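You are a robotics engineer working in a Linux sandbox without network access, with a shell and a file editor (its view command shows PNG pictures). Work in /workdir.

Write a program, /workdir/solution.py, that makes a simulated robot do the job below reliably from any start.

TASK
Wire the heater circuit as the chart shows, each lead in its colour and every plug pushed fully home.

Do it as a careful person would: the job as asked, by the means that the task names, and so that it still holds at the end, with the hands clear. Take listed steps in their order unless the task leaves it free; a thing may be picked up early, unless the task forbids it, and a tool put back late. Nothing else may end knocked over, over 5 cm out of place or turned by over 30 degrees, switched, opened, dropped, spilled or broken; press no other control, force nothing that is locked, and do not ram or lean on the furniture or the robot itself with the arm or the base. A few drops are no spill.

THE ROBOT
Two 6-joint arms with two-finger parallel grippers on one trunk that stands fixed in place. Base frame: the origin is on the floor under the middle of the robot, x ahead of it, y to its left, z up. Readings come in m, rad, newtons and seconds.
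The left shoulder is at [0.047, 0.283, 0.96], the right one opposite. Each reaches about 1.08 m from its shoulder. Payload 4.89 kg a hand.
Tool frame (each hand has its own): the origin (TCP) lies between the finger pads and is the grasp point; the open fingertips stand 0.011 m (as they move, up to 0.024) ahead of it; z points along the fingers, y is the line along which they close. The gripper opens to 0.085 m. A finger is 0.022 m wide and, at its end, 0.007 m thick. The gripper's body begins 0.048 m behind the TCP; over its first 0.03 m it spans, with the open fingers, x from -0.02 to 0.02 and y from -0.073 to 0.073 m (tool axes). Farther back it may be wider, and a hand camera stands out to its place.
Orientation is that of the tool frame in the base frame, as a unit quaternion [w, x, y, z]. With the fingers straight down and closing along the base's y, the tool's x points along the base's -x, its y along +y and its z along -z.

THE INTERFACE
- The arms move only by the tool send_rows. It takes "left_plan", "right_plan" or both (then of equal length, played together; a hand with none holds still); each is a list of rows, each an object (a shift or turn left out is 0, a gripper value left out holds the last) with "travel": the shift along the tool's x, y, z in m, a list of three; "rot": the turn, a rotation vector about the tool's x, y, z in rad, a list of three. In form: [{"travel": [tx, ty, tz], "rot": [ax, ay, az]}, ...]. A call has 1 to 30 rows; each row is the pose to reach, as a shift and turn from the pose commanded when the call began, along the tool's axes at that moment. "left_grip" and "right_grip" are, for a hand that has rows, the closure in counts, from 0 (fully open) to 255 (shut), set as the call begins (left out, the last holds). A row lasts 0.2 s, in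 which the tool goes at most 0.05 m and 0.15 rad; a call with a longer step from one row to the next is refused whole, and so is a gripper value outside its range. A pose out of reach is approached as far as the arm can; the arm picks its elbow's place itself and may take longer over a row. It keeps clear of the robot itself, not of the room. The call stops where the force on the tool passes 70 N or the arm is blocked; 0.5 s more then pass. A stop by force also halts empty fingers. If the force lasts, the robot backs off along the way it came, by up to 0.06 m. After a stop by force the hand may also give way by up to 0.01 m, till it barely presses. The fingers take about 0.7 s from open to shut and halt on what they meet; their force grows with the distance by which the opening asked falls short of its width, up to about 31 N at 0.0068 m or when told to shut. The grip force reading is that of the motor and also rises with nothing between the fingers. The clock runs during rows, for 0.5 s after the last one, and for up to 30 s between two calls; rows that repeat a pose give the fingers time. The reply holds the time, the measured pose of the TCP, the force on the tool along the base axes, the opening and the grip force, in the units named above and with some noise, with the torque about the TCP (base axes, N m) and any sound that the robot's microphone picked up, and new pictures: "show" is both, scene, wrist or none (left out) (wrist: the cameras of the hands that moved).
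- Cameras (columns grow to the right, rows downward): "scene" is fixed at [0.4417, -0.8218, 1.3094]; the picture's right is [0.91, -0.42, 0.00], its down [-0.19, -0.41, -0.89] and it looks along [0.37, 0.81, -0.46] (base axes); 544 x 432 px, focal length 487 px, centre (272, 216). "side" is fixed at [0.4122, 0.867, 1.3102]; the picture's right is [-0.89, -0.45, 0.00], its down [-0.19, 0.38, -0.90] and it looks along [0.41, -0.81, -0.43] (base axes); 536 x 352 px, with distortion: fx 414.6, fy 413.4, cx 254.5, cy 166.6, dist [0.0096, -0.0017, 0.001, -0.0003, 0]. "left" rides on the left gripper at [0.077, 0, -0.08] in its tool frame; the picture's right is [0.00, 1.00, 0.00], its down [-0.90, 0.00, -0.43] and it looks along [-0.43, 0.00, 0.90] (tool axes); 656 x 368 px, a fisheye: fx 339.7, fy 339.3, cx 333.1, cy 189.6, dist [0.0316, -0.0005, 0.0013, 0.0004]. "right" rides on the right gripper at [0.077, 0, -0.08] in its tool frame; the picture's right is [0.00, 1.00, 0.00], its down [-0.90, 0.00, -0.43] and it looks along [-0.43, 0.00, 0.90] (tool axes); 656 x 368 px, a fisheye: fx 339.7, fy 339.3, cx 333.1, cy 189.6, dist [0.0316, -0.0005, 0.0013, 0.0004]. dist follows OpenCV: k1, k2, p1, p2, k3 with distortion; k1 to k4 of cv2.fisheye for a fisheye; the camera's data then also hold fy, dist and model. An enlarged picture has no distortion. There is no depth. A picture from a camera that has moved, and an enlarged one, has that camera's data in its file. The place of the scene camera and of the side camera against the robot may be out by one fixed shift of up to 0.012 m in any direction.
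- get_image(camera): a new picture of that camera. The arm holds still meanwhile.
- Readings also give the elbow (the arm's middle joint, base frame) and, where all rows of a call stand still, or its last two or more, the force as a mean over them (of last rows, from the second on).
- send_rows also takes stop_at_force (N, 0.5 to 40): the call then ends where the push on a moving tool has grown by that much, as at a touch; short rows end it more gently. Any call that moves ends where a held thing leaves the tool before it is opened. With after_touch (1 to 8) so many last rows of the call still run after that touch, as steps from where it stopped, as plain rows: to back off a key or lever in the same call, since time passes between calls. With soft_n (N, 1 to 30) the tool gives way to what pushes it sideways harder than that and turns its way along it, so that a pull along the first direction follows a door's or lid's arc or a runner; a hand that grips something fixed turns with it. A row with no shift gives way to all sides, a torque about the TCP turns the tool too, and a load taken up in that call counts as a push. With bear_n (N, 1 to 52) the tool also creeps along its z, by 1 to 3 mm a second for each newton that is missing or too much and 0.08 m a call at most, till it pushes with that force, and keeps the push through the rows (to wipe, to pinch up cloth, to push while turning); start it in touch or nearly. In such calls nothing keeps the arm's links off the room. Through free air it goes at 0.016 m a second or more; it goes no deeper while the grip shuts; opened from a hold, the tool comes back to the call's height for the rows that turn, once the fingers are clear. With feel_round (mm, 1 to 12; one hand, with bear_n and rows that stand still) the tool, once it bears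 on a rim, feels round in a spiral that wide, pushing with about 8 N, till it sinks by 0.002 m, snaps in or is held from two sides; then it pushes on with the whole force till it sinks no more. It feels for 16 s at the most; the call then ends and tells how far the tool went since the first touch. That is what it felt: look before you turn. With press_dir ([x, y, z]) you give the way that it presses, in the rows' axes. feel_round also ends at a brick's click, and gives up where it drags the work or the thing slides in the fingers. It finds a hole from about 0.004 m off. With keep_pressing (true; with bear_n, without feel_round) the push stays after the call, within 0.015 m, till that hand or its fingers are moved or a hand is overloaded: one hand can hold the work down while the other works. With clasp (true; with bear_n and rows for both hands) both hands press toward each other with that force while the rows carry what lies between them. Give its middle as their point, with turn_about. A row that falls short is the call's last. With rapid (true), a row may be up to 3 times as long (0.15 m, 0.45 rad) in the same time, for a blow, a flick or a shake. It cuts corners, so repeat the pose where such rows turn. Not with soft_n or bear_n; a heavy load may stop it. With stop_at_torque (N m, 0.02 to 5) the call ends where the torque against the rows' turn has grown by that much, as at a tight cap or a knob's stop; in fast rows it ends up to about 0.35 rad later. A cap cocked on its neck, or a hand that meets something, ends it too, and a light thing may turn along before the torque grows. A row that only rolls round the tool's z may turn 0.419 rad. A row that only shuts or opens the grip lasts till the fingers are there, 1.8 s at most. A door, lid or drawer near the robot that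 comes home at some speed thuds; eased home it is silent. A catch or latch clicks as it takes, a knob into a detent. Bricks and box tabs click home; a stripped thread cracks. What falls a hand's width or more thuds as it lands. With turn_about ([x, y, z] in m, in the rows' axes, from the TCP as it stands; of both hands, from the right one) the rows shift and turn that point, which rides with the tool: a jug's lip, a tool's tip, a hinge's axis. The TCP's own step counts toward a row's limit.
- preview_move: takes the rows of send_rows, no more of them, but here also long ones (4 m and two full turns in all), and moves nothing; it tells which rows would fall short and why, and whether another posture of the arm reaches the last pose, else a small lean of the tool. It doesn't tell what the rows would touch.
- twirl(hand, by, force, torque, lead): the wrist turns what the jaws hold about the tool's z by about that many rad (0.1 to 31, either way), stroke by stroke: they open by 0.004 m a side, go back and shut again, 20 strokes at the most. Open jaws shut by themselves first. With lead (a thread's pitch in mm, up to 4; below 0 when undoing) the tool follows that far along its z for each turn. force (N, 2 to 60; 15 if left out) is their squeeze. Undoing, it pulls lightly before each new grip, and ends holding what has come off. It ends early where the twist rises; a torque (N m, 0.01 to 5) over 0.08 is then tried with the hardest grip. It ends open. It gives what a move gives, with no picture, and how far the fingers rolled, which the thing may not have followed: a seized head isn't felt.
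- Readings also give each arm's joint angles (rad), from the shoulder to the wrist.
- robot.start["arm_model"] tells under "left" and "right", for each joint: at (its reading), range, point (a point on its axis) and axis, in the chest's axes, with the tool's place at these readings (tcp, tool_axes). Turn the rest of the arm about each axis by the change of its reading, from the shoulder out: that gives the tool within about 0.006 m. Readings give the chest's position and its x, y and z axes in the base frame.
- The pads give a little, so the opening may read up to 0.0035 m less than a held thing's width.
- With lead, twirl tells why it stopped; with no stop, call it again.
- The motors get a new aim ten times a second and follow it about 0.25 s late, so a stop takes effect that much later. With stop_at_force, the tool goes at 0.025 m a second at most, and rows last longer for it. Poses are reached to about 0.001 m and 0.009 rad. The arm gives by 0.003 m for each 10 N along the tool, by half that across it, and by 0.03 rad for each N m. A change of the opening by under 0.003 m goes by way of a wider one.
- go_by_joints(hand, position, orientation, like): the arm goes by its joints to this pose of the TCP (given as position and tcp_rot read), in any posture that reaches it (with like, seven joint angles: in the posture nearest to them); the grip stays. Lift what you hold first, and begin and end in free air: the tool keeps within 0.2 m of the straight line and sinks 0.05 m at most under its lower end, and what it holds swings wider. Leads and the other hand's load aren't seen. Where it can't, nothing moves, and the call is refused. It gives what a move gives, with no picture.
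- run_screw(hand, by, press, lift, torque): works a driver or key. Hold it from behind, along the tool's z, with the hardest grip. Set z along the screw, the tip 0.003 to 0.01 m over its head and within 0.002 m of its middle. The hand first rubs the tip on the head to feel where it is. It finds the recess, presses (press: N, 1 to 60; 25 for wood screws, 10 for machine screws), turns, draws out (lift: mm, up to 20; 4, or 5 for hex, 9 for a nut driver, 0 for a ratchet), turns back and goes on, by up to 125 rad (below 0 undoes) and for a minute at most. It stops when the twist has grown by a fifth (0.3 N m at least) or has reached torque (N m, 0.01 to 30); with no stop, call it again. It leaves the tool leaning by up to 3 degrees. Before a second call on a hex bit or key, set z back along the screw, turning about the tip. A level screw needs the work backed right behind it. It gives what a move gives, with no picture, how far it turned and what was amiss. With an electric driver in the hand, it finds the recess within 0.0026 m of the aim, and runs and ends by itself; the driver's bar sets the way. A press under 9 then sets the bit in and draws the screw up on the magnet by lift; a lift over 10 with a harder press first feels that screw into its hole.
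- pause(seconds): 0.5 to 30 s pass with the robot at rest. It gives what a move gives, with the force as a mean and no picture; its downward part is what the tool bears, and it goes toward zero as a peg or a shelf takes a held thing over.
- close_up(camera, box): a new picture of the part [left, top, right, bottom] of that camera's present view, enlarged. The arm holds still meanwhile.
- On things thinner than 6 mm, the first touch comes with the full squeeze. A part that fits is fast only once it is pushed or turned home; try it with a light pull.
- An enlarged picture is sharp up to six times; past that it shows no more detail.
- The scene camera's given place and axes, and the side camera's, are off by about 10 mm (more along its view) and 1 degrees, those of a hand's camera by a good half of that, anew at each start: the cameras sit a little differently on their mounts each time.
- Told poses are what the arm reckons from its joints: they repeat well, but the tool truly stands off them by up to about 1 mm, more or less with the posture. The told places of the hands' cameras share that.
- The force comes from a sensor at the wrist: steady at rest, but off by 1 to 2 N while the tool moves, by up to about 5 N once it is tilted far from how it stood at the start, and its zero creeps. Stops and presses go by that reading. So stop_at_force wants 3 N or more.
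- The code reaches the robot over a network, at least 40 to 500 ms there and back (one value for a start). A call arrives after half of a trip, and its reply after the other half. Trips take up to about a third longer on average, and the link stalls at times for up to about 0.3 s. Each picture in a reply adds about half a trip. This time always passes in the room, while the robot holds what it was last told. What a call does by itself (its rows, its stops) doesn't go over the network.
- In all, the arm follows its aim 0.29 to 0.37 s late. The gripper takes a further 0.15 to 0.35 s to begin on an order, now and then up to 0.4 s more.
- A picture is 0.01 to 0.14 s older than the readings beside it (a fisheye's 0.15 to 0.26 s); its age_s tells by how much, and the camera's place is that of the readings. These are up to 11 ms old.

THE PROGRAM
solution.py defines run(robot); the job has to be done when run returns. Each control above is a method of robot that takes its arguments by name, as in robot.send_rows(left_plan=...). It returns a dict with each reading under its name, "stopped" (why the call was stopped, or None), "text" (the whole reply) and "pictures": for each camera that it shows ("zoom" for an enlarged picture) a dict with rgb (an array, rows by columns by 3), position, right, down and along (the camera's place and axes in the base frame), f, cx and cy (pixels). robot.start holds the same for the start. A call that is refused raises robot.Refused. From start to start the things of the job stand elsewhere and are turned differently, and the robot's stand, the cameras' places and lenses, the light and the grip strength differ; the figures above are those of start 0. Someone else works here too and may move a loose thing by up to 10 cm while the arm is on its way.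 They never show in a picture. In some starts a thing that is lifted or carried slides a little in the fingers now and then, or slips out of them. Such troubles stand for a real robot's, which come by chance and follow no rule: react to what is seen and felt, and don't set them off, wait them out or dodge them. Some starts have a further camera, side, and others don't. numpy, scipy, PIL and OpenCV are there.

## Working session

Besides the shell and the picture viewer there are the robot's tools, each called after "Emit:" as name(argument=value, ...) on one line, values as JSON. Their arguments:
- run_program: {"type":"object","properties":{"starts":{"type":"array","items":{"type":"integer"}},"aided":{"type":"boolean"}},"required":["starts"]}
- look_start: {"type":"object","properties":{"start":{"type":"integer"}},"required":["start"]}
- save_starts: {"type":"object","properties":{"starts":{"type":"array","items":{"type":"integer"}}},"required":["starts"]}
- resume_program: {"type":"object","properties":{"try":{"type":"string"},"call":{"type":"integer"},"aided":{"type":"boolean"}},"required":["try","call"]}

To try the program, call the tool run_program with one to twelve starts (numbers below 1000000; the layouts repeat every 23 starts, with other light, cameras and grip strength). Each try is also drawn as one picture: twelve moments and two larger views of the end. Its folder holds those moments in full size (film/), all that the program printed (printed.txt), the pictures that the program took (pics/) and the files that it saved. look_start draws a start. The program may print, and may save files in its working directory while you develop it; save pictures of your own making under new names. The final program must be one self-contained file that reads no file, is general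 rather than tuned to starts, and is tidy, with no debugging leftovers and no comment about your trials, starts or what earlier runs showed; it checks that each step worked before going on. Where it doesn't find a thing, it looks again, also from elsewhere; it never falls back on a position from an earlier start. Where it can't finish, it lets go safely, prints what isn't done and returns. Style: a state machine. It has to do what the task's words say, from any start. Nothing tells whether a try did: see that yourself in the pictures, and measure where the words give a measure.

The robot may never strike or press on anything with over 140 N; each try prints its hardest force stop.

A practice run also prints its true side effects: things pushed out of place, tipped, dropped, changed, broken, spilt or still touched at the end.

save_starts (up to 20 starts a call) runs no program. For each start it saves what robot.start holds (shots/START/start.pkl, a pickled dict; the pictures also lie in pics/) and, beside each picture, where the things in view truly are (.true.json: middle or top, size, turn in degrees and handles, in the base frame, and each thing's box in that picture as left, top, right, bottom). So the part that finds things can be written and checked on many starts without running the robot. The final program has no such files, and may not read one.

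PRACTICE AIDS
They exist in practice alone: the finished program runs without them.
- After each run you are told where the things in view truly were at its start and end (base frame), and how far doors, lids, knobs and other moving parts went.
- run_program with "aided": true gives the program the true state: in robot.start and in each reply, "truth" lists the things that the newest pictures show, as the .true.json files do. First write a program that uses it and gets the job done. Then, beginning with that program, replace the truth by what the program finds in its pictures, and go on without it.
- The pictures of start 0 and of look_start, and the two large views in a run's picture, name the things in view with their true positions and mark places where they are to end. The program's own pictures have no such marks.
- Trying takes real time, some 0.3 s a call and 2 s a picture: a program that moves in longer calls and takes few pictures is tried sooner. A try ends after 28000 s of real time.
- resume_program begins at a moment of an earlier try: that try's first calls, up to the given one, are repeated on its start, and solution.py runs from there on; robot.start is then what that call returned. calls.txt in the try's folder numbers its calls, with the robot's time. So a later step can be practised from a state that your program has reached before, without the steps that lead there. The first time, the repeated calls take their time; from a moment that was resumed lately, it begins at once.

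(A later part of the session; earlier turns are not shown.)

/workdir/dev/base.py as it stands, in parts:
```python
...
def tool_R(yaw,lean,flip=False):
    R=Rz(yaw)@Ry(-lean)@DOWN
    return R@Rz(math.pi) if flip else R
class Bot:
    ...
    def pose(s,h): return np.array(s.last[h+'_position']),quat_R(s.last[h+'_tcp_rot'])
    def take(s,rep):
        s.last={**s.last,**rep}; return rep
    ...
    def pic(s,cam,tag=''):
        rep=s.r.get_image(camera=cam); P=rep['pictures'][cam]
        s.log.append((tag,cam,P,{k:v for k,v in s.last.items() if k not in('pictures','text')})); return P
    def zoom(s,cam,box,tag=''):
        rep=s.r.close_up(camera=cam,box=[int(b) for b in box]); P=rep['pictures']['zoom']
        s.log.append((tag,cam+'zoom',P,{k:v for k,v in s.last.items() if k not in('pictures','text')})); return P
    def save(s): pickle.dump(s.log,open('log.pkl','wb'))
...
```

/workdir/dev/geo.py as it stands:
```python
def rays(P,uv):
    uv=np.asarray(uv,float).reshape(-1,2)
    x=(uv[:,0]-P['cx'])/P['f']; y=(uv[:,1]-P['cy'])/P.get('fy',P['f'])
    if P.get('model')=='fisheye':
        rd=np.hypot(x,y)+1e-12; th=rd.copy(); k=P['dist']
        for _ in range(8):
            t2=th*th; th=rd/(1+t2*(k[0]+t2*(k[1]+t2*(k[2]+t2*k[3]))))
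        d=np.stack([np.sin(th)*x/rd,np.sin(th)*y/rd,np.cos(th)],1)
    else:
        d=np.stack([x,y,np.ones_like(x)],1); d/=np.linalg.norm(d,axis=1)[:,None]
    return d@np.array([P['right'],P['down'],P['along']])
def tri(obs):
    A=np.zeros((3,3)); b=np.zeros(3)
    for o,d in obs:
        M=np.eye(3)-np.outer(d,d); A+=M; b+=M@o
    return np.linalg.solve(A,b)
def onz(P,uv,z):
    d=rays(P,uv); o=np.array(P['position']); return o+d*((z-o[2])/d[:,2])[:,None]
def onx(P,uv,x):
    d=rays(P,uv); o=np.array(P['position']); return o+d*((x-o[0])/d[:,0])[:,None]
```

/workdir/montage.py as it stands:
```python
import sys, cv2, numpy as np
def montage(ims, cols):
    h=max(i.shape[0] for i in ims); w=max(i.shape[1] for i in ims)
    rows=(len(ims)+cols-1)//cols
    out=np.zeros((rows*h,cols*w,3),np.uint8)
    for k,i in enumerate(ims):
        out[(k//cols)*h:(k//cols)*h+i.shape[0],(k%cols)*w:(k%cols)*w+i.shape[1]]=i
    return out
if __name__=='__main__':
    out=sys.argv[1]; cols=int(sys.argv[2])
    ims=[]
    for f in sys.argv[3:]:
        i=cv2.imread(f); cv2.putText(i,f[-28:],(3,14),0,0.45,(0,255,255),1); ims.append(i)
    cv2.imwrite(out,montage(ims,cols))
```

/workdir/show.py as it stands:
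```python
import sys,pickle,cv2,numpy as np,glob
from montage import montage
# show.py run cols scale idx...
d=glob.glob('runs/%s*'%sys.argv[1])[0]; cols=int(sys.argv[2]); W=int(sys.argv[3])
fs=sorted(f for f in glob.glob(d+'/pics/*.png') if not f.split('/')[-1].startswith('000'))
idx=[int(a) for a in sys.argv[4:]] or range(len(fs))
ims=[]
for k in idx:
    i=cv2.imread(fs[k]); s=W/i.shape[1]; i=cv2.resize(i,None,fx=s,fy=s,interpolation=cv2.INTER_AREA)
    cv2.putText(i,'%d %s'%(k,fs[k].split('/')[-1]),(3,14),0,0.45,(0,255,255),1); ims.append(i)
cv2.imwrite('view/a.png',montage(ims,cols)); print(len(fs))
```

Emit:
resume_program(try="004_start2", call=16)

```text
start 2: the program ran to its end; ended at 45 s after 26 calls; force stops 0; side effects: none; picture: runs/005_start2/film.png
truly, at the start (base frame, m): red lead middle [0.771, 0.439, 0.743]; red plug middle [0.875, 0.437, 0.746], turned -123.0 degrees; red plug middle [0.815, 0.345, 0.746], turned -123.0 degrees; red lead middle [0.695, 0.059, 0.743]; red plug middle [0.741, 0.147, 0.746], turned -60.0 degrees; red plug middle [0.801, 0.057, 0.746], turned -62.0 degrees; black lead middle [0.68, 0.007, 0.743]; black plug middle [0.797, 0.103, 0.746], turned -99.0 degrees; black plug middle [0.764, -0.124, 0.746], turned -101.0 degrees; yellow lead middle [0.628, -0.292, 0.743]; yellow plug middle [0.705, -0.229, 0.746], turned -84.0 degrees; yellow plug middle [0.724, -0.322, 0.746], turned -76.0 degrees; blue lead middle [0.72, -0.219, 0.743]; blue plug middle [0.805, -0.163, 0.746], turned -88.0 degrees; blue plug middle [0.81, -0.273, 0.746], turned -89.0 degrees
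truly, at the end (base frame, m): red lead middle [0.737, 0.238, 0.757]; red plug middle [0.794, 0.353, 0.746], turned -51.0 degrees; red plug middle [0.83, 0.17, 0.785], turned -90.0 degrees; red lead middle [0.695, 0.059, 0.743]; red plug middle [0.741, 0.147, 0.746], turned -60.0 degrees; red plug middle [0.801, 0.057, 0.746], turned -62.0 degrees; black lead middle [0.68, 0.007, 0.743]; black plug middle [0.797, 0.103, 0.746], turned -99.0 degrees; black plug middle [0.764, -0.124, 0.746], turned -101.0 degrees; yellow lead middle [0.628, -0.292, 0.743]; yellow plug middle [0.705, -0.229, 0.746], turned -84.0 degrees; yellow plug middle [0.724, -0.322, 0.746], turned -76.0 degrees; blue lead middle [0.72, -0.219, 0.743]; blue plug middle [0.805, -0.163, 0.746], turned -88.0 degrees; blue plug middle [0.81, -0.273, 0.746], turned -89.0 degrees; wiring chart middle [1.154, -0.005, 0.897], turned -86.0 degrees
, 0.0, 0.06] open 0.0117 40.1 stop None
8 t 27.6 p [0.8201, 0.1695, 0.8055] q [0.085, -0.001, 0.996, 0.003] F [-7.3, 2.7, 1.8] T [0.02, 0.05, 0.06] open 0.0117 39.7 stop None
9 t 29.0 p [0.8218, 0.1693, 0.8054] q [0.085, -0.001, 0.996, 0.003] F [-7.3, 2.8, 1.5] T [0.0, 0.04, 0.07] open 0.0117 39.8 stop None
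10 t 30.4 p [0.8229, 0.1697, 0.8054] q [0.085, -0.001, 0.996, 0.003] F [-9.7, 3.0, 3.1] T [0.04, 0.06, 0.05] open 0.0117 39.9 stop None
11 t 31.8 p [0.823, 0.1696, 0.8055] q [0.083, -0.001, 0.997, 0.004] F [-15.5, 5.5, 4.2] T [0.02, 0.14, 0.06] open 0.0117 40.2 stop None
 t 33.3 p [0.8229, 0.1696, 0.8054] q [0.085, -0.001, 0.996, 0.003] F [-6.1, 4.6, 2.4] T [0.0, 0.06, 0.04] open 0.0117 40.1 stop None
 t 34.7 p [0.8227, 0.1697, 0.8052] q [0.089, -0.001, 0.996, 0.002] F [0.9, 2.7, 1.7] T [0.0, -0.07, 0.03] open 0.0117 39.8 stop None
 t 36.1 p [0.8226, 0.1697, 0.8051] q [0.09, -0.001, 0.996, 0.002] F [5.9, 1.6, -0.6] T [0.02, -0.19, 0.03] open 0.0117 39.3 stop None
 t 37.4 p [0.823, 0.1697, 0.8055] q [0.084, -0.001, 0.996, 0.003] F [-11.6, 3.8, 1.8] T [0.02, 0.09, 0.06] open 0.0117 40.0 stop None
 t 38.8 p [0.8228, 0.1697, 0.8053] q [0.086, -0.001, 0.996, 0.003] F [-3.7, 3.0, 1.8] T [0.02, -0.02, 0.05] open 0.0117 39.9 stop None
 t 41.0 p [0.8228, 0.1698, 0.8053] q [0.087, 0.0, 0.996, 0.002] F [-0.3, 0.4, -0.2] T [-0.04, -0.07, -0.03] open 0.0231 0.0 stop None
time: 41.0
left_position: [0.8228, 0.1698, 0.8053]
left_tcp_rot: [0.087, 0.0, 0.996, 0.002]
left_force: [-0.3, 0.4, -0.2]
left_mean force: [-0.39, 0.56, -0.2]
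left_ft_torque: [-0.04, -0.07, -0.03]
left_opening: 0.0231
left_grasp_force: 0.0
left_joint angles: [0.159, 0.86, 0.0, 1.278, 2.311, 1.6, 0.157]
left_elbow: [0.377, 0.3621, 1.2369]
right_position: [0.6122, -0.3488, 1.1649]
right_tcp_rot: [-0.001, -0.001, 1.0, -0.001]
right_force: [0.1, 0.4, -0.2]
right_mean force: [0.09, 0.37, -0.14]
right_ft_torque: [-0.07, 0.02, -0.01]
right_opening: 0.0852
right_grasp_force: 0.0
right_joint angles: [-0.113, 0.117, 0.0, 1.389, 1.504, 1.573, -0.115]
right_elbow: [0.1101, -0.419, 1.382]
left joints allow a turn about the tool's z of: [3.142, -2.793]
chest position: [0.0001, -0.0002, 0.96]
chest axes: [[1.0, 0.0, 0.0], [0.0, 1.0, 0.0], [0.0, 0.0, 1.0]]
 t 42.5 p [0.818, 0.1686, 0.8447] q [0.087, 0.0, 0.996, 0.002] F [-0.1, 0.2, -0.3] T [0.0, -0.01, -0.01] open 0.0231 0.1 stop None
 t 44.2 p [0.7882, 0.1682, 0.8742] q [0.087, 0.0, 0.996, 0.002] F [-0.1, 0.1, -0.2] T [0.0, -0.01, -0.03] open 0.0231 0.0 stop None
```

```bash
cd /workdir; python3 show.py 005 3 480
```

```text
6
```

```bash
cd /workdir; head -9 runs/005_start2/printed.txt
```

```text
0 t 16.5 p [0.81, 0.1693, 0.8052] q [0.086, -0.002, 0.996, 0.003] F [-3.5, 2.8, 0.4] T [0.03, -0.13, 0.07] open 0.0117 39.8 stop None
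1 t 17.9 p [0.8114, 0.1694, 0.8052] q [0.086, -0.002, 0.996, 0.003] F [-3.7, 2.6, 0.3] T [0.01, -0.04, 0.06] open 0.0111 40.1 stop None
2 t 19.2 p [0.8129, 0.1698, 0.8051] q [0.086, -0.001, 0.996, 0.003] F [-2.5, 2.2, 0.2] T [0.01, -0.05, 0.04] open 0.0111 40.1 stop None
3 t 20.6 p [0.8141, 0.1694, 0.8053] q [0.087, -0.001, 0.996, 0.003] F [-2.5, 2.4, 1.1] T [-0.02, -0.03, 0.05] open 0.0111 40.4 stop None
4 t 22.0 p [0.8159, 0.1695, 0.8053] q [0.087, -0.001, 0.996, 0.003] F [-3.1, 2.9, 1.0] T [-0.02, -0.03, 0.03] open 0.0117 39.7 stop None
5 t 23.4 p [0.8168, 0.1694, 0.8054] q [0.086, -0.001, 0.996, 0.003] F [-5.2, 2.9, 1.7] T [-0.02, 0.01, 0.06] open 0.0117 39.4 stop None
6 t 24.8 p [0.8179, 0.1695, 0.8054] q [0.085, -0.001, 0.996, 0.003] F [-7.6, 3.1, 1.1] T [-0.02, -0.03, 0.08] open 0.0117 40.0 stop None
7 t 26.2 p [0.8189, 0.1694, 0.8056] q [0.085, -0.001, 0.996, 0.003] F [-9.9, 3.5, 1.7] T [-0.06, 0.0, 0.06] open 0.0117 40.1 stop None
8 t 27.6 p [0.8201, 0.1695, 0.8055] q [0.085, -0.001, 0.996, 0.003] F [-7.3, 2.7, 1.8] T [0.02, 0.05, 0.06] open 0.0117 39.7 stop None
```

View /workdir/view/a.png

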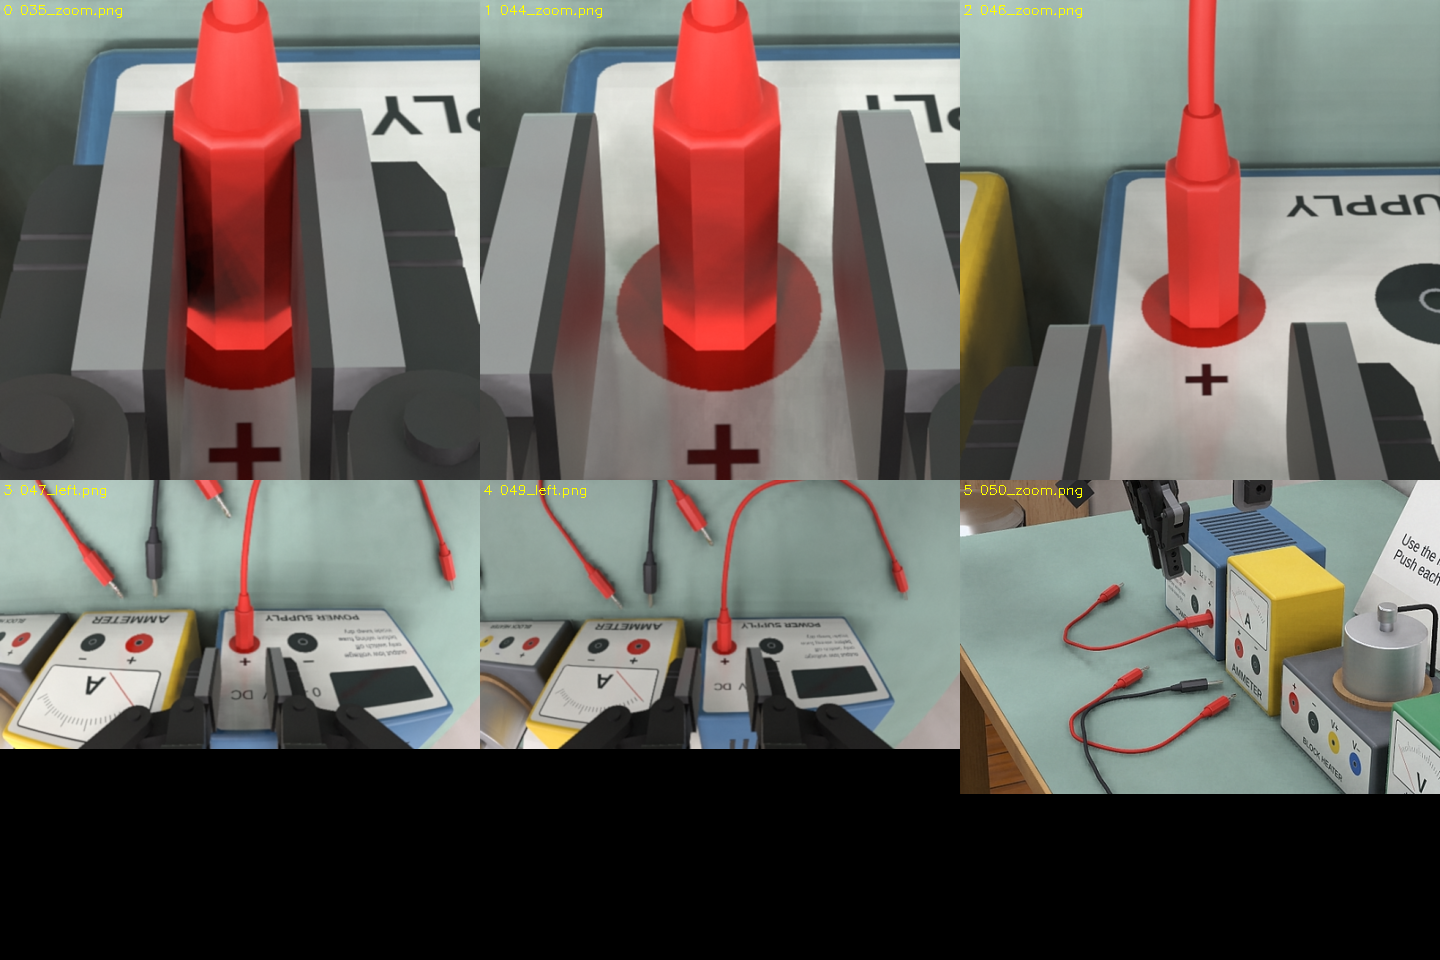

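```bash
cd /workdir
cat >> dev/base.py <<'E'
    def move2(s,goals,grip=None,step=0.045,rstep=0.13,**kw):
        while True:
            d={}
            for h,(p,R) in goals.items():
                p0,R0=s.pose(h); d[h]=(R0.T@(np.array(p)-p0),Rot.from_matrix(R0.T@R).as_rotvec())
            n=max(1,max(math.ceil(max(np.linalg.norm(t)/step,np.linalg.norm(r)/rstep)) for t,r in d.values()))
            m=min(n,28); a={}
            for h,(t,r) in d.items():
                rows=[{'travel':(t*(k+1)/n).tolist(),'rot':(r*(k+1)/n).tolist()} for k in range(m)]
                a[h+'_plan']=rows+[rows[-1]]*2
                if grip is not None: a[h+'_grip']=grip
            rep=s.take(s.r.send_rows(**a,**kw))
            if m==n or rep['stopped']: return rep
E
cat > dev/e4.py <<'E'
def run(robot):
    b=Bot(robot)
    V={'in':(0.64,0.11,1.015,0.17),'mid':(0.757,0.26,1.02,0.0),'out':(0.64,0.42,1.015,0.17)}
    def P(k,s): x,y,z,l=V[k]; return ([x,s*y,z],tool_R(0,l))
    for a,c in (('in','out'),('mid','mid'),('out','in')):
        b.move2({'left':P(a,1),'right':P(c,-1)},grip=0)
        b.pic('left',a); b.pic('right',c)
        if a=='in': b.zoom('left',[150,0,518,368],'z')
        if c=='in': b.zoom('right',[150,0,518,368],'z')
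    b.save()
E
cat dev/base.py dev/e4.py > solution.py
```

```text
(no output)
```

Emit:
run_program(starts=[0,1,3,5,11,17])

```text
start 0: the program ran to its end; ended at 8 s after 11 calls; force stops 0; side effects: none; picture: runs/006_start0/film.png
truly, at the start (base frame, m): red lead middle [0.855, 0.449, 0.743]; red plug middle [0.955, 0.476, 0.746], turned -107.0 degrees; red plug middle [0.922, 0.371, 0.746], turned -107.0 degrees; red lead middle [0.767, 0.278, 0.743]; red plug middle [0.858, 0.326, 0.746], turned -95.0 degrees; red plug middle [0.85, 0.216, 0.746], turned -95.0 degrees; black lead middle [0.734, -0.108, 0.743]; black plug middle [0.796, 0.024, 0.746], turned -73.0 degrees; black plug middle [0.863, -0.196, 0.746], turned -73.0 degrees; yellow lead middle [0.773, -0.37, 0.743]; yellow plug middle [0.861, -0.316, 0.746], turned -91.0 degrees; yellow plug middle [0.86, -0.426, 0.746], turned -90.0 degrees; blue lead middle [0.689, -0.071, 0.743]; blue plug middle [0.792, -0.077, 0.746], turned -125.0 degrees; blue plug middle [0.729, -0.167, 0.746], turned -125.0 degrees
truly, at the end (base frame, m): red lead middle [0.855, 0.449, 0.743]; red plug middle [0.955, 0.476, 0.746], turned -107.0 degrees; red plug middle [0.922, 0.371, 0.746], turned -107.0 degrees; red lead middle [0.767, 0.278, 0.743]; red plug middle [0.858, 0.326, 0.746], turned -95.0 degrees; red plug middle [0.85, 0.216, 0.746], turned -95.0 degrees; black lead middle [0.734, -0.108, 0.743]; black plug middle [0.796, 0.024, 0.746], turned -73.0 degrees; black plug middle [0.863, -0.196, 0.746], turned -73.0 degrees; yellow lead middle [0.773, -0.37, 0.743]; yellow plug middle [0.861, -0.316, 0.746], turned -91.0 degrees; yellow plug middle [0.86, -0.426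, 0.746], turned -90.0 degrees; blue lead middle [0.689, -0.071, 0.743]; blue plug middle [0.792, -0.077, 0.746], turned -125.0 degrees; blue plug middle [0.729, -0.167, 0.746], turned -125.0 degrees

start 1: the program ran to its end; ended at 9 s after 11 calls; force stops 0; side effects: none; picture: runs/006_start1/film.png
truly, at the start (base frame, m): red lead middle [0.746, 0.455, 0.743]; red plug middle [0.843, 0.488, 0.746], turned -103.0 degrees; red plug middle [0.818, 0.381, 0.746], turned -103.0 degrees; red lead middle [0.765, 0.196, 0.743]; red plug middle [0.862, 0.233, 0.746], turned -102.0 degrees; red plug middle [0.84, 0.125, 0.746], turned -102.0 degrees; black lead middle [0.698, -0.039, 0.743]; black plug middle [0.814, 0.074, 0.746], turned -91.0 degrees; black plug middle [0.778, -0.173, 0.746], turned -99.0 degrees; yellow lead middle [0.735, -0.379, 0.743]; yellow plug middle [0.811, -0.309, 0.746], turned -80.0 degrees; yellow plug middle [0.831, -0.418, 0.746], turned -80.0 degrees; blue lead middle [0.695, -0.086, 0.744]; blue plug middle [0.763, -0.015, 0.746], turned -76.0 degrees; blue plug middle [0.795, -0.103, 0.746], turned -69.0 degrees
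truly, at the end (base frame, m): red lead middle [0.746, 0.455, 0.743]; red plug middle [0.843, 0.488, 0.746], turned -103.0 degrees; red plug middle [0.818, 0.381, 0.746], turned -103.0 degrees; red lead middle [0.765, 0.196, 0.743]; red plug middle [0.862, 0.233, 0.746], turned -102.0 degrees; red plug middle [0.84, 0.125, 0.746], turned -102.0 degrees; black lead middle [0.698, -0.039, 0.743]; black plug middle [0.814, 0.074, 0.746], turned -91.0 degrees; black plug middle [0.778, -0.173, 0.746], turned -99.0 degrees; yellow lead middle [0.735, -0.379, 0.743]; yellow plug middle [0.811, -0.309, 0.746], turned -80.0 degrees; yellow plug middle [0.831, -0.418, 0.746], turned -80.0 degrees; blue lead middle [0.695, -0.086, 0.744]; blue plug middle [0.763, -0.015, 0.746], turned -76.0 degrees; blue plug middle [0.795, -0.103, 0.746], turned -69.0 degrees

start 3: the program ran to its end; ended at 7 s after 11 calls; force stops 0; side effects: none; picture: runs/006_start3/film.png
truly, at the start (base frame, m): red lead middle [0.647, 0.215, 0.742]; red plug middle [0.715, 0.292, 0.746], turned -74.0 degrees; red plug middle [0.746, 0.186, 0.746], turned -74.0 degrees; red lead middle [0.745, 0.198, 0.743]; red plug middle [0.825, 0.263, 0.746], turned -83.0 degrees; red plug middle [0.838, 0.153, 0.746], turned -83.0 degrees; black lead middle [0.645, -0.129, 0.738]; black plug middle [0.727, 0.0, 0.746], turned -82.0 degrees; black plug middle [0.761, -0.227, 0.746], turned -81.0 degrees; yellow lead middle [0.836, -0.442, 0.743]; yellow plug middle [0.895, -0.358, 0.746], turned -67.0 degrees; yellow plug middle [0.938, -0.459, 0.746], turned -67.0 degrees; blue lead middle [0.759, -0.165, 0.746]; blue plug middle [0.852, -0.133, 0.746], turned -99.0 degrees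; blue plug middle [0.835, -0.241, 0.746], turned -99.0 degrees
truly, at the end (base frame, m): red lead middle [0.647, 0.215, 0.742]; red plug middle [0.715, 0.292, 0.746], turned -74.0 degrees; red plug middle [0.746, 0.186, 0.746], turned -74.0 degrees; red lead middle [0.745, 0.198, 0.743]; red plug middle [0.825, 0.263, 0.746], turned -83.0 degrees; red plug middle [0.838, 0.153, 0.746], turned -83.0 degrees; black lead middle [0.645, -0.129, 0.738]; black plug middle [0.727, 0.0, 0.746], turned -82.0 degrees; black plug middle [0.761, -0.227, 0.746], turned -81.0 degrees; yellow lead middle [0.836, -0.442, 0.743]; yellow plug middle [0.895, -0.358, 0.746], turned -67.0 degrees; yellow plug middle [0.938, -0.459, 0.746], turned -67.0 degrees; blue lead middle [0.759, -0.165, 0.746]; blue plug middle [0.852, -0.133, 0.746], turned -99.0 degrees; blue plug middle [0.835, -0.241, 0.746], turned -99.0 degrees

start 5: the program ran to its end; ended at 9 s after 11 calls; force stops 0; side effects: none; picture: runs/006_start5/film.png
truly, at the start (base frame, m): red lead middle [0.556, 0.343, 0.734]; red plug middle [0.639, 0.401, 0.746], turned -88.0 degrees; red plug middle [0.644, 0.291, 0.746], turned -87.0 degrees; red lead middle [0.716, 0.082, 0.743]; red plug middle [0.796, 0.147, 0.746], turned -83.0 degrees; red plug middle [0.809, 0.038, 0.746], turned -83.0 degrees; black lead middle [0.676, -0.082, 0.743]; black plug middle [0.808, -0.005, 0.746], turned -109.0 degrees; black plug middle [0.737, -0.227, 0.746], turned -111.0 degrees; yellow lead middle [0.728, -0.451, 0.743]; yellow plug middle [0.769, -0.356, 0.746], turned -55.0 degrees; yellow plug middle [0.832, -0.447, 0.746], turned -55.0 degrees; blue lead middle [0.712, -0.236, 0.743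]; blue plug middle [0.775, -0.155, 0.746], turned -70.0 degrees; blue plug middle [0.814, -0.258, 0.746], turned -69.0 degrees
truly, at the end (base frame, m): red lead middle [0.556, 0.343, 0.734]; red plug middle [0.639, 0.401, 0.746], turned -88.0 degrees; red plug middle [0.644, 0.291, 0.746], turned -87.0 degrees; red lead middle [0.716, 0.082, 0.743]; red plug middle [0.796, 0.147, 0.746], turned -83.0 degrees; red plug middle [0.809, 0.038, 0.746], turned -83.0 degrees; black lead middle [0.676, -0.082, 0.743]; black plug middle [0.808, -0.005, 0.746], turned -109.0 degrees; black plug middle [0.737, -0.227, 0.746], turned -111.0 degrees; yellow lead middle [0.728, -0.451, 0.743]; yellow plug middle [0.769, -0.356, 0.746], turned -55.0 degrees; yellow plug middle [0.832, -0.447, 0.746], turned -55.0 degrees; blue lead middle [0.712, -0.236, 0.743]; blue plug middle [0.775, -0.155, 0.746], turned -70.0 degrees; blue plug middle [0.814, -0.258, 0.746], turned -69.0 degrees

start 11: the program ran to its end; ended at 10 s after 11 calls; force stops 0; side effects: none; picture: runs/006_start11/film.png
truly, at the start (base frame, m): red lead middle [0.821, 0.474, 0.743]; red plug middle [0.923, 0.485, 0.746], turned -116.0 degrees; red plug middle [0.875, 0.386, 0.746], turned -116.0 degrees; red lead middle [0.606, 0.293, 0.742]; red plug middle [0.709, 0.293, 0.746], turned -122.0 degrees; red plug middle [0.65, 0.2, 0.746], turned -122.0 degrees; black lead middle [0.665, -0.022, 0.742]; black plug middle [0.799, 0.05, 0.746], turned -109.0 degrees; black plug middle [0.721, -0.164, 0.746], turned -111.0 degrees; yellow lead middle [0.766, -0.313, 0.743]; yellow plug middle [0.869, -0.302, 0.746], turned -116.0 degrees; yellow plug middle [0.82, -0.401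, 0.746], turned -116.0 degrees; blue lead middle [0.696, -0.03, 0.743]; blue plug middle [0.797, -0.03, 0.746], turned -122.0 degrees; blue plug middle [0.747, -0.116, 0.746], turned -116.0 degrees
truly, at the end (base frame, m): red lead middle [0.821, 0.474, 0.743]; red plug middle [0.923, 0.485, 0.746], turned -116.0 degrees; red plug middle [0.875, 0.386, 0.746], turned -116.0 degrees; red lead middle [0.606, 0.293, 0.742]; red plug middle [0.709, 0.293, 0.746], turned -122.0 degrees; red plug middle [0.65, 0.2, 0.746], turned -122.0 degrees; black lead middle [0.665, -0.022, 0.742]; black plug middle [0.799, 0.05, 0.746], turned -109.0 degrees; black plug middle [0.721, -0.164, 0.746], turned -111.0 degrees; yellow lead middle [0.766, -0.313, 0.743]; yellow plug middle [0.869, -0.302, 0.746], turned -116.0 degrees; yellow plug middle [0.82, -0.401, 0.746], turned -116.0 degrees; blue lead middle [0.696, -0.03, 0.743]; blue plug middle [0.797, -0.03, 0.746], turned -122.0 degrees; blue plug middle [0.747, -0.116, 0.746], turned -116.0 degrees

start 17: the program ran to its end; ended at 7 s after 11 calls; force stops 0; side effects: none; picture: runs/006_start17/film.png
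truly, at the start (base frame, m): red lead middle [0.647, 0.323, 0.742]; red plug middle [0.747, 0.344, 0.746], turned -110.0 degrees; red plug middle [0.709, 0.241, 0.746], turned -110.0 degrees; red lead middle [0.772, 0.186, 0.743]; red plug middle [0.856, 0.245, 0.746], turned -87.0 degrees; red plug middle [0.862, 0.136, 0.746], turned -87.0 degrees; black lead middle [0.745, -0.045, 0.742]; black plug middle [0.835, 0.079, 0.746], turned -85.0 degrees; black plug middle [0.856, -0.15, 0.746], turned -85.0 degrees; yellow lead middle [0.867, -0.458, 0.743]; yellow plug middle [0.964, -0.42, 0.746], turned -101.0 degrees; yellow plug middle [0.943, -0.528, 0.746], turned -101.0 degrees; blue lead middle [0.773, -0.3, 0.743]; blue plug middle [0.862, -0.247, 0.746], turned -91.0 degrees; blue plug middle [0.859, -0.357, 0.746], turned -91.0 degrees
truly, at the end (base frame, m): red lead middle [0.647, 0.323, 0.742]; red plug middle [0.747, 0.344, 0.746], turned -110.0 degrees; red plug middle [0.709, 0.241, 0.746], turned -110.0 degrees; red lead middle [0.772, 0.186, 0.743]; red plug middle [0.856, 0.245, 0.746], turned -87.0 degrees; red plug middle [0.862, 0.136, 0.746], turned -87.0 degrees; black lead middle [0.745, -0.045, 0.742]; black plug middle [0.835, 0.079, 0.746], turned -85.0 degrees; black plug middle [0.856, -0.15, 0.746], turned -85.0 degrees; yellow lead middle [0.867, -0.458, 0.743]; yellow plug middle [0.964, -0.42, 0.746], turned -101.0 degrees; yellow plug middle [0.943, -0.528, 0.746], turned -101.0 degrees; blue lead middle [0.773, -0.3, 0.743]; blue plug middle [0.862, -0.247, 0.746], turned -91.0 degrees; blue plug middle [0.859, -0.357, 0.746], turned -91.0 degrees
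```

```bash
cd /workdir; ls runs; python3 show.py 010 4 492
```

```text
003_start2
004_start2
005_start2
006_start0
006_start1
006_start11
006_start17
006_start3
006_start5Traceback (most recent call last):
  File "/workdir/show.py", line 4, in <module>
    d=glob.glob('runs/%s*'%sys.argv[1])[0]; cols=int(sys.argv[2]); W=int(sys.argv[3])
      ~~~~~~~~~~~~~~~~~~~~~~~~~~~~~~~~~^^^
IndexError: list index out of range
```

```bash
cd /workdir; python3 show.py 006_start11 3 656 0 2 3 4 5 6 1 7
```

```text
8
```

View /workdir/view/a.png

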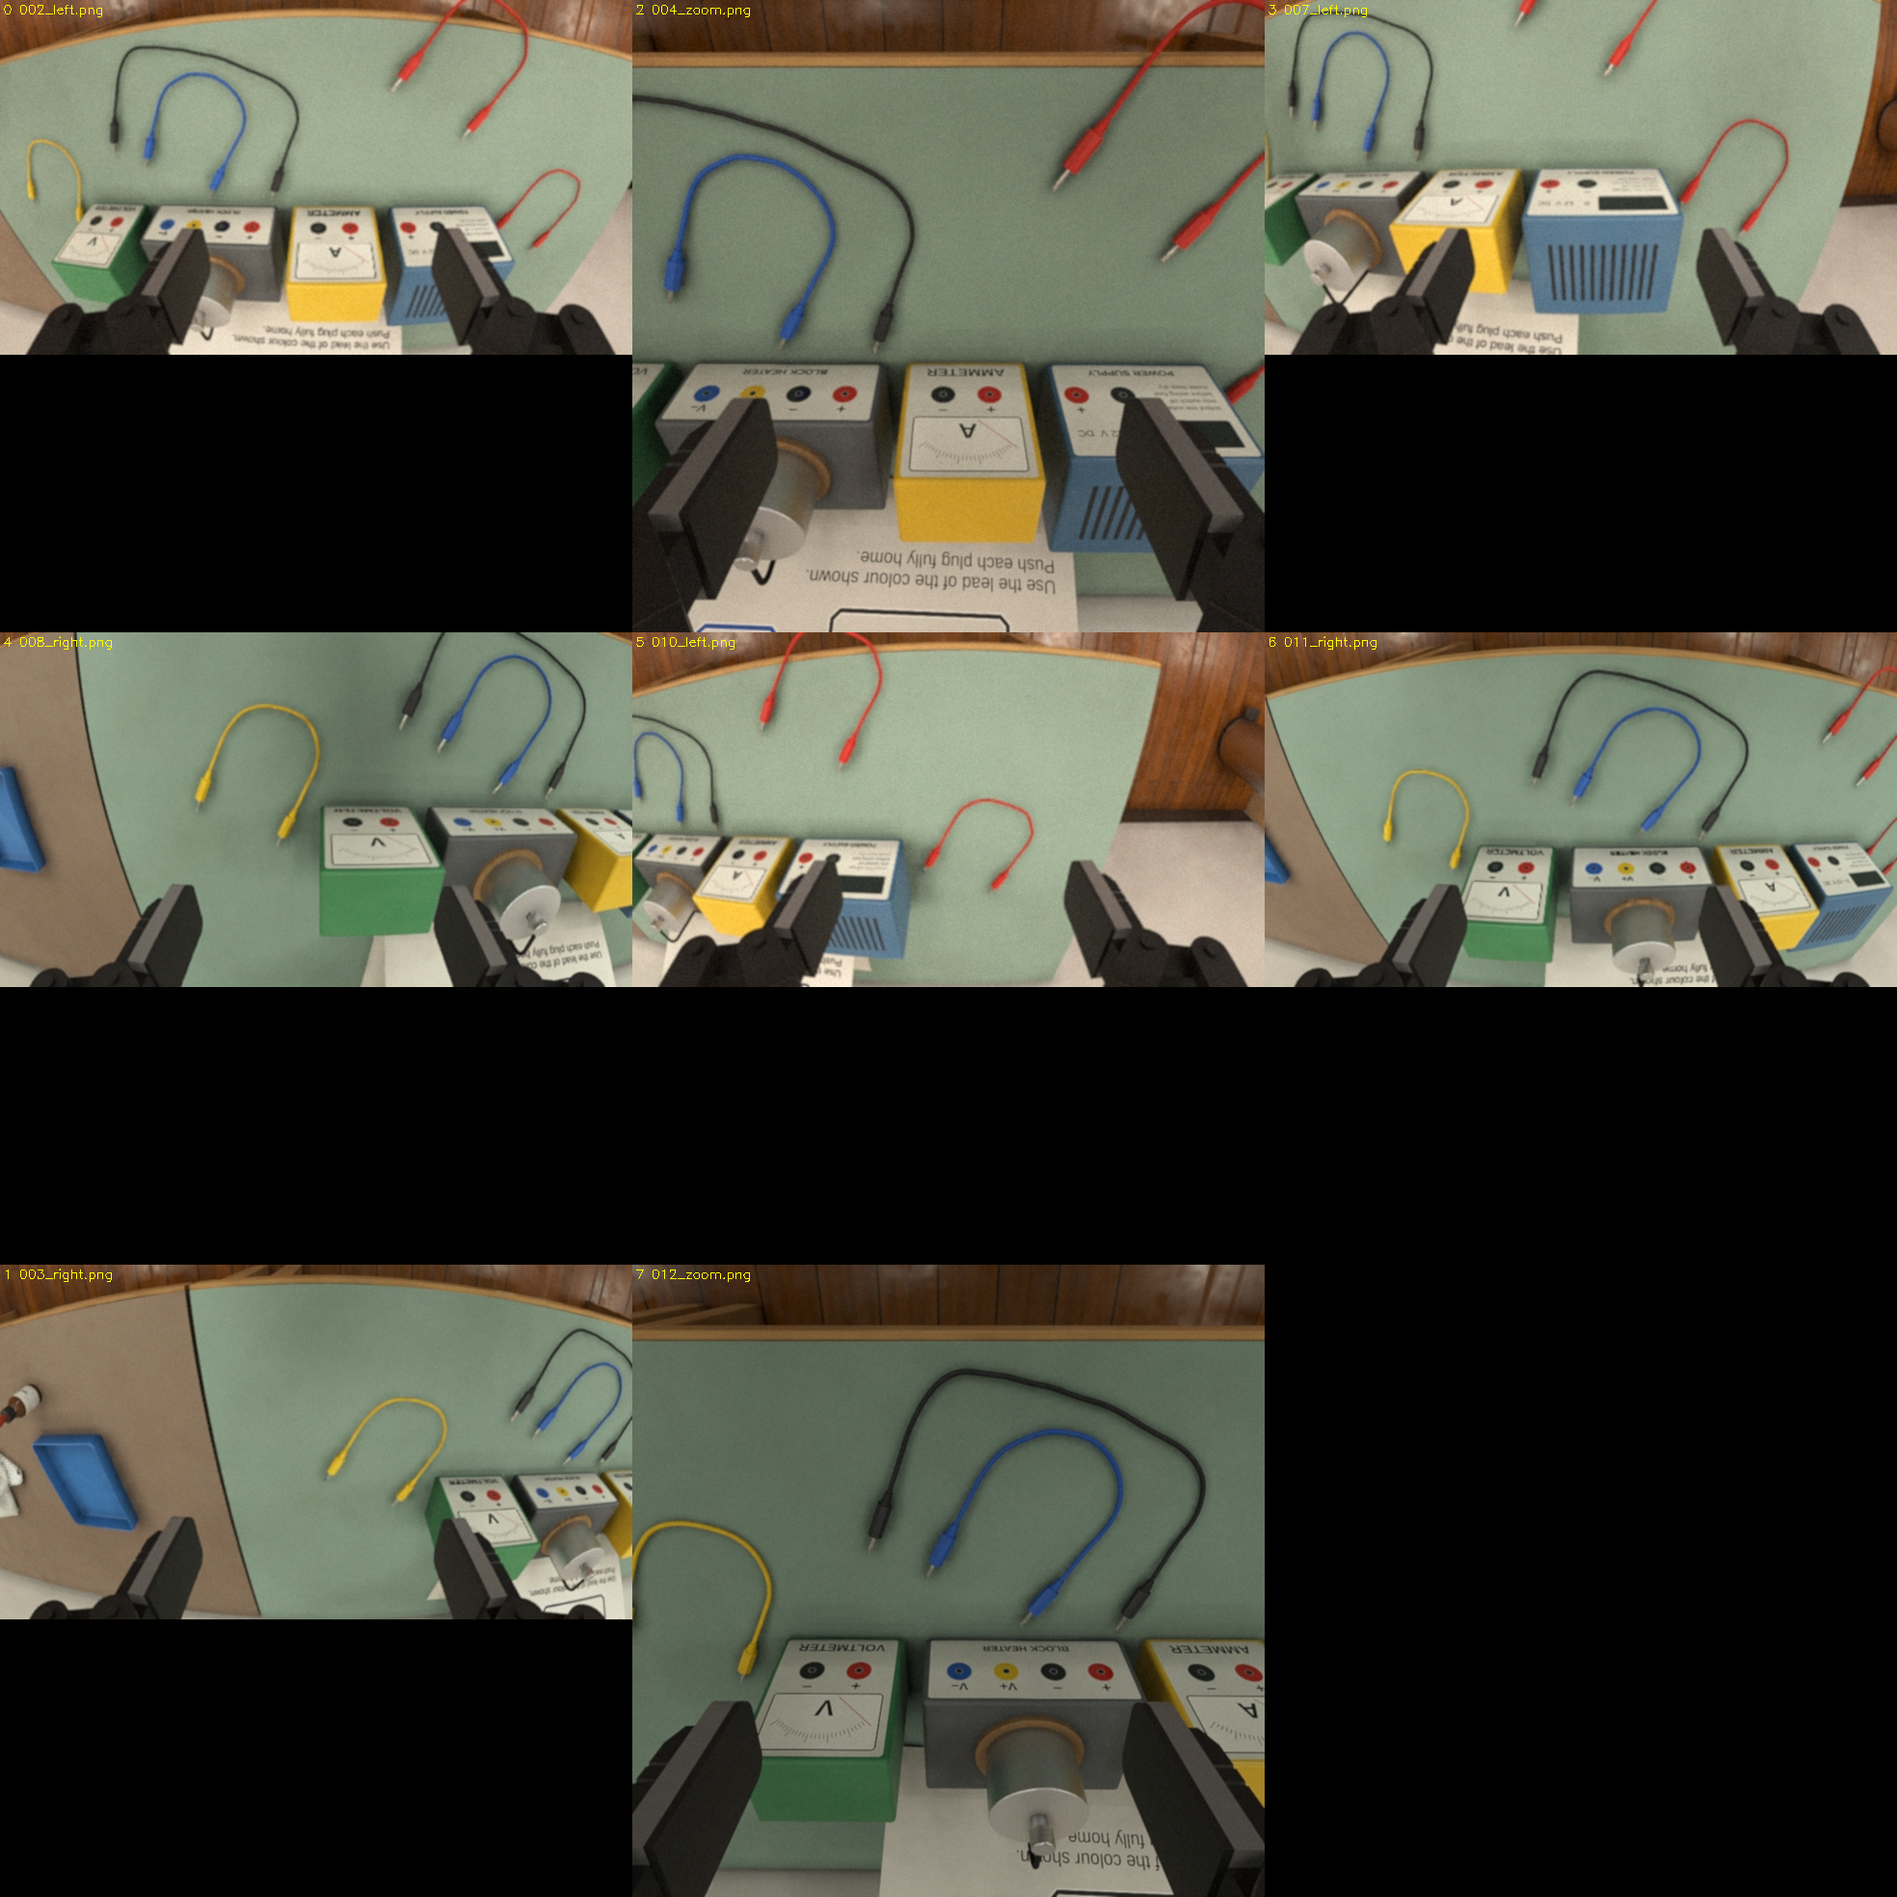

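```bash
cd /workdir; cat > dev/t2.py <<'E'
exec(open('dev/base.py').read()); exec(open('dev/geo.py').read())
import glob
np.set_printoptions(precision=4,suppress=True,linewidth=200)
def colour_of(rgb,white):
    r,g,b=np.asarray(rgb,float)/white
    if max(r,g,b)<0.5 and max(r,g,b)-min(r,g,b)<0.13: return 'black'
    if r>1.7*g and r>1.7*b: return 'red'
    if b>1.7*r and b>1.25*g: return 'blue'
    if min(r,g)>1.6*b and g<1.15*r: return 'yellow'
    return None
def discs(P,normal=np.array([1.,0,0])):
    img=cv2.GaussianBlur(P['rgb'],(0,0),0.7)
    low=img.min(2)
    k=61
    top=cv2.morphologyEx(low,cv2.MORPH_CLOSE,np.ones((k,k),np.uint8))
    mask=(low<0.6*top).astype(np.uint8)
    cs,_=cv2.findContours(mask,cv2.RETR_CCOMP,cv2.CHAIN_APPROX_NONE)
    out=[]; side=np.cross([0,0,1.],normal)
    for c in cs:
        if not 16<len(c)<400 or cv2.contourArea(c,True)>0: continue
        uv=c[:,0].astype(float); mid=uv.mean(0)
        if uv.min()<2 or uv[:,0].max()>low.shape[1]-3 or uv[:,1].max()>low.shape[0]-3: continue
        uv+=0.5*(uv-mid)/np.maximum(np.linalg.norm(uv-mid,axis=1),1e-6)[:,None]
        d=rays(P,uv); dn=d@normal
        if dn.min()<0.15: continue
        q=d/dn[:,None]; xy=np.stack([q@side,q[:,2]],1)
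        s=np.linalg.lstsq(np.c_[2*xy,np.ones(len(xy))],(xy**2).sum(1),rcond=None)[0]
        rr=np.linalg.norm(xy-s[:2],axis=1); r=rr.mean()
        if rr.std()>0.09*r: continue
        def ring(k):
            p=np.clip(np.rint(mid+k*(uv-mid)).astype(int),0,[low.shape[1]-1,low.shape[0]-1]); return np.median(img[p[:,1],p[:,0]],0)
        white=ring(1.45)
        if white.min()<0.72*white.max(): continue
        col=colour_of(ring(0.62),white)
        if col is None: continue
        v=(normal+s[0]*side+[0,0,s[1]])*0.0105/r
        out.append((col,np.array(P['position'])+v,v/np.linalg.norm(v),rr.std()/r,mid))
    return out
if __name__=='__main__':
  for f in sorted(glob.glob('runs/006*/log.pkl'))[:3]:
    print(f)
    for tag,cam,P,rd in pickle.load(open(f,'rb')):
        D=sorted(discs(P),key=lambda d:-d[1][1])
        print(tag,cam,' '.join('%s(%.0f,%.0f,%.0f)'%(d[0][:3],*(d[1]*1000)) for d in D))
E
python3 dev/t2.py
```

```text
runs/006_start0/log.pkl
in left bla(900,206,777) red(900,165,776) red(899,88,777) bla(900,46,775) red(908,-45,768) blu(898,-164,777) red(907,-261,768) bla(914,-311,761)
out right red(918,148,756) bla(912,96,762) red(904,-6,769) bla(894,-59,779) yel(888,-104,783) bla(890,-270,783)
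z leftzoom bla(892,205,785) red(897,166,779) red(895,89,781) bla(895,48,781) red(897,-39,779) blu(896,-161,779)
mid left bla(901,201,767) red(899,159,769) red(905,76,761) bla(906,31,758) red(908,-64,755) bla(912,-115,748)
mid right red(911,142,748) bla(902,84,761) red(896,-15,771) bla(899,-54,766) yel(893,-101,775) blu(898,-140,769) red(892,-231,778) bla(893,-273,776)
out left red(909,68,765) bla(895,41,778) red(917,-77,757) bla(913,-113,761) yel(939,-199,738) blu(934,-237,742)
in right bla(900,226,773) red(893,179,779) bla(890,60,782) red(890,-26,783) bla(888,-67,785) yel(892,-108,782) blu(891,-148,782) red(891,-235,782)
z rightzoom bla(887,59,786) red(887,-27,786) bla(887,-67,786) yel(885,-107,788) blu(888,-147,785) red(887,-233,787)
runs/006_start1/log.pkl
in left bla(887,269,787) red(884,226,790) red(879,149,794) bla(882,109,792) red(880,24,793) bla(890,-20,784) red(890,-192,784) bla(894,-237,781)
out right bla(913,161,759) red(904,54,768) bla(898,3,773) yel(897,-41,774) blu(909,-71,763) red(893,-176,777)
z leftzoom bla(880,266,794) red(879,225,795) red(878,150,795) bla(880,110,794) red(879,25,795) bla(880,-16,794)
mid left bla(886,264,789) red(888,223,787) red(886,145,789) bla(888,104,787) red(893,8,778) bla(890,-30,783) yel(906,-97,759)
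mid right red(904,49,757) bla(897,-3,768) yel(897,-46,769) blu(898,-88,767) red(899,-178,766) bla(893,-222,775)
out left bla(877,264,795) red(882,145,790) bla(887,100,786) red(894,3,779) bla(903,-50,772) yel(907,-98,769) blu(946,-204,734)
in right bla(895,279,775) red(900,241,771) red(887,151,782) red(894,27,776) bla(894,-14,776) yel(896,-55,775) blu(899,-96,772) red(895,-183,776) bla(896,-224,775)
z rightzoom red(886,151,784) red(888,25,783) bla(888,-15,782) yel(889,-56,782) blu(895,-96,777) red(896,-182,776) bla(893,-222,778)
runs/006_start11/log.pkl
in left red(845,225,769) red(846,148,768) bla(850,106,763) red(847,17,766) bla(851,-26,762) blu(875,-127,737) red(858,-205,755) bla(870,-262,742)
out right red(871,75,755) bla(862,18,764) yel(862,-26,763) blu(867,-64,759) red(846,-176,778) bla(843,-220,782)
z leftzoom red(846,226,769) red(842,148,773) bla(844,107,771) red(846,19,769) bla(848,-23,767) blu(862,-117,751)
mid left bla(850,261,749) red(850,216,747) red(849,135,751) bla(856,84,735)
mid right bla(856,9,753) yel(853,-40,758) blu(863,-73,737) red(848,-180,766) bla(848,-223,766)
out left red(860,204,752) red(863,120,748) bla(857,84,755) red(886,-48,724) bla(884,-91,726) yel(892,-151,717)
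in right bla(860,292,765) red(860,248,766) red(847,155,779) bla(852,117,772) red(840,22,784) bla(840,-19,784) yel(839,-60,785) blu(852,-100,772) red(846,-189,777) bla(843,-229,780)
z rightzoom red(843,152,783) bla(844,111,782) red(838,21,787) bla(841,-18,784) yel(837,-60,788) blu(844,-100,780) red(841,-187,784) bla(840,-227,783)
```

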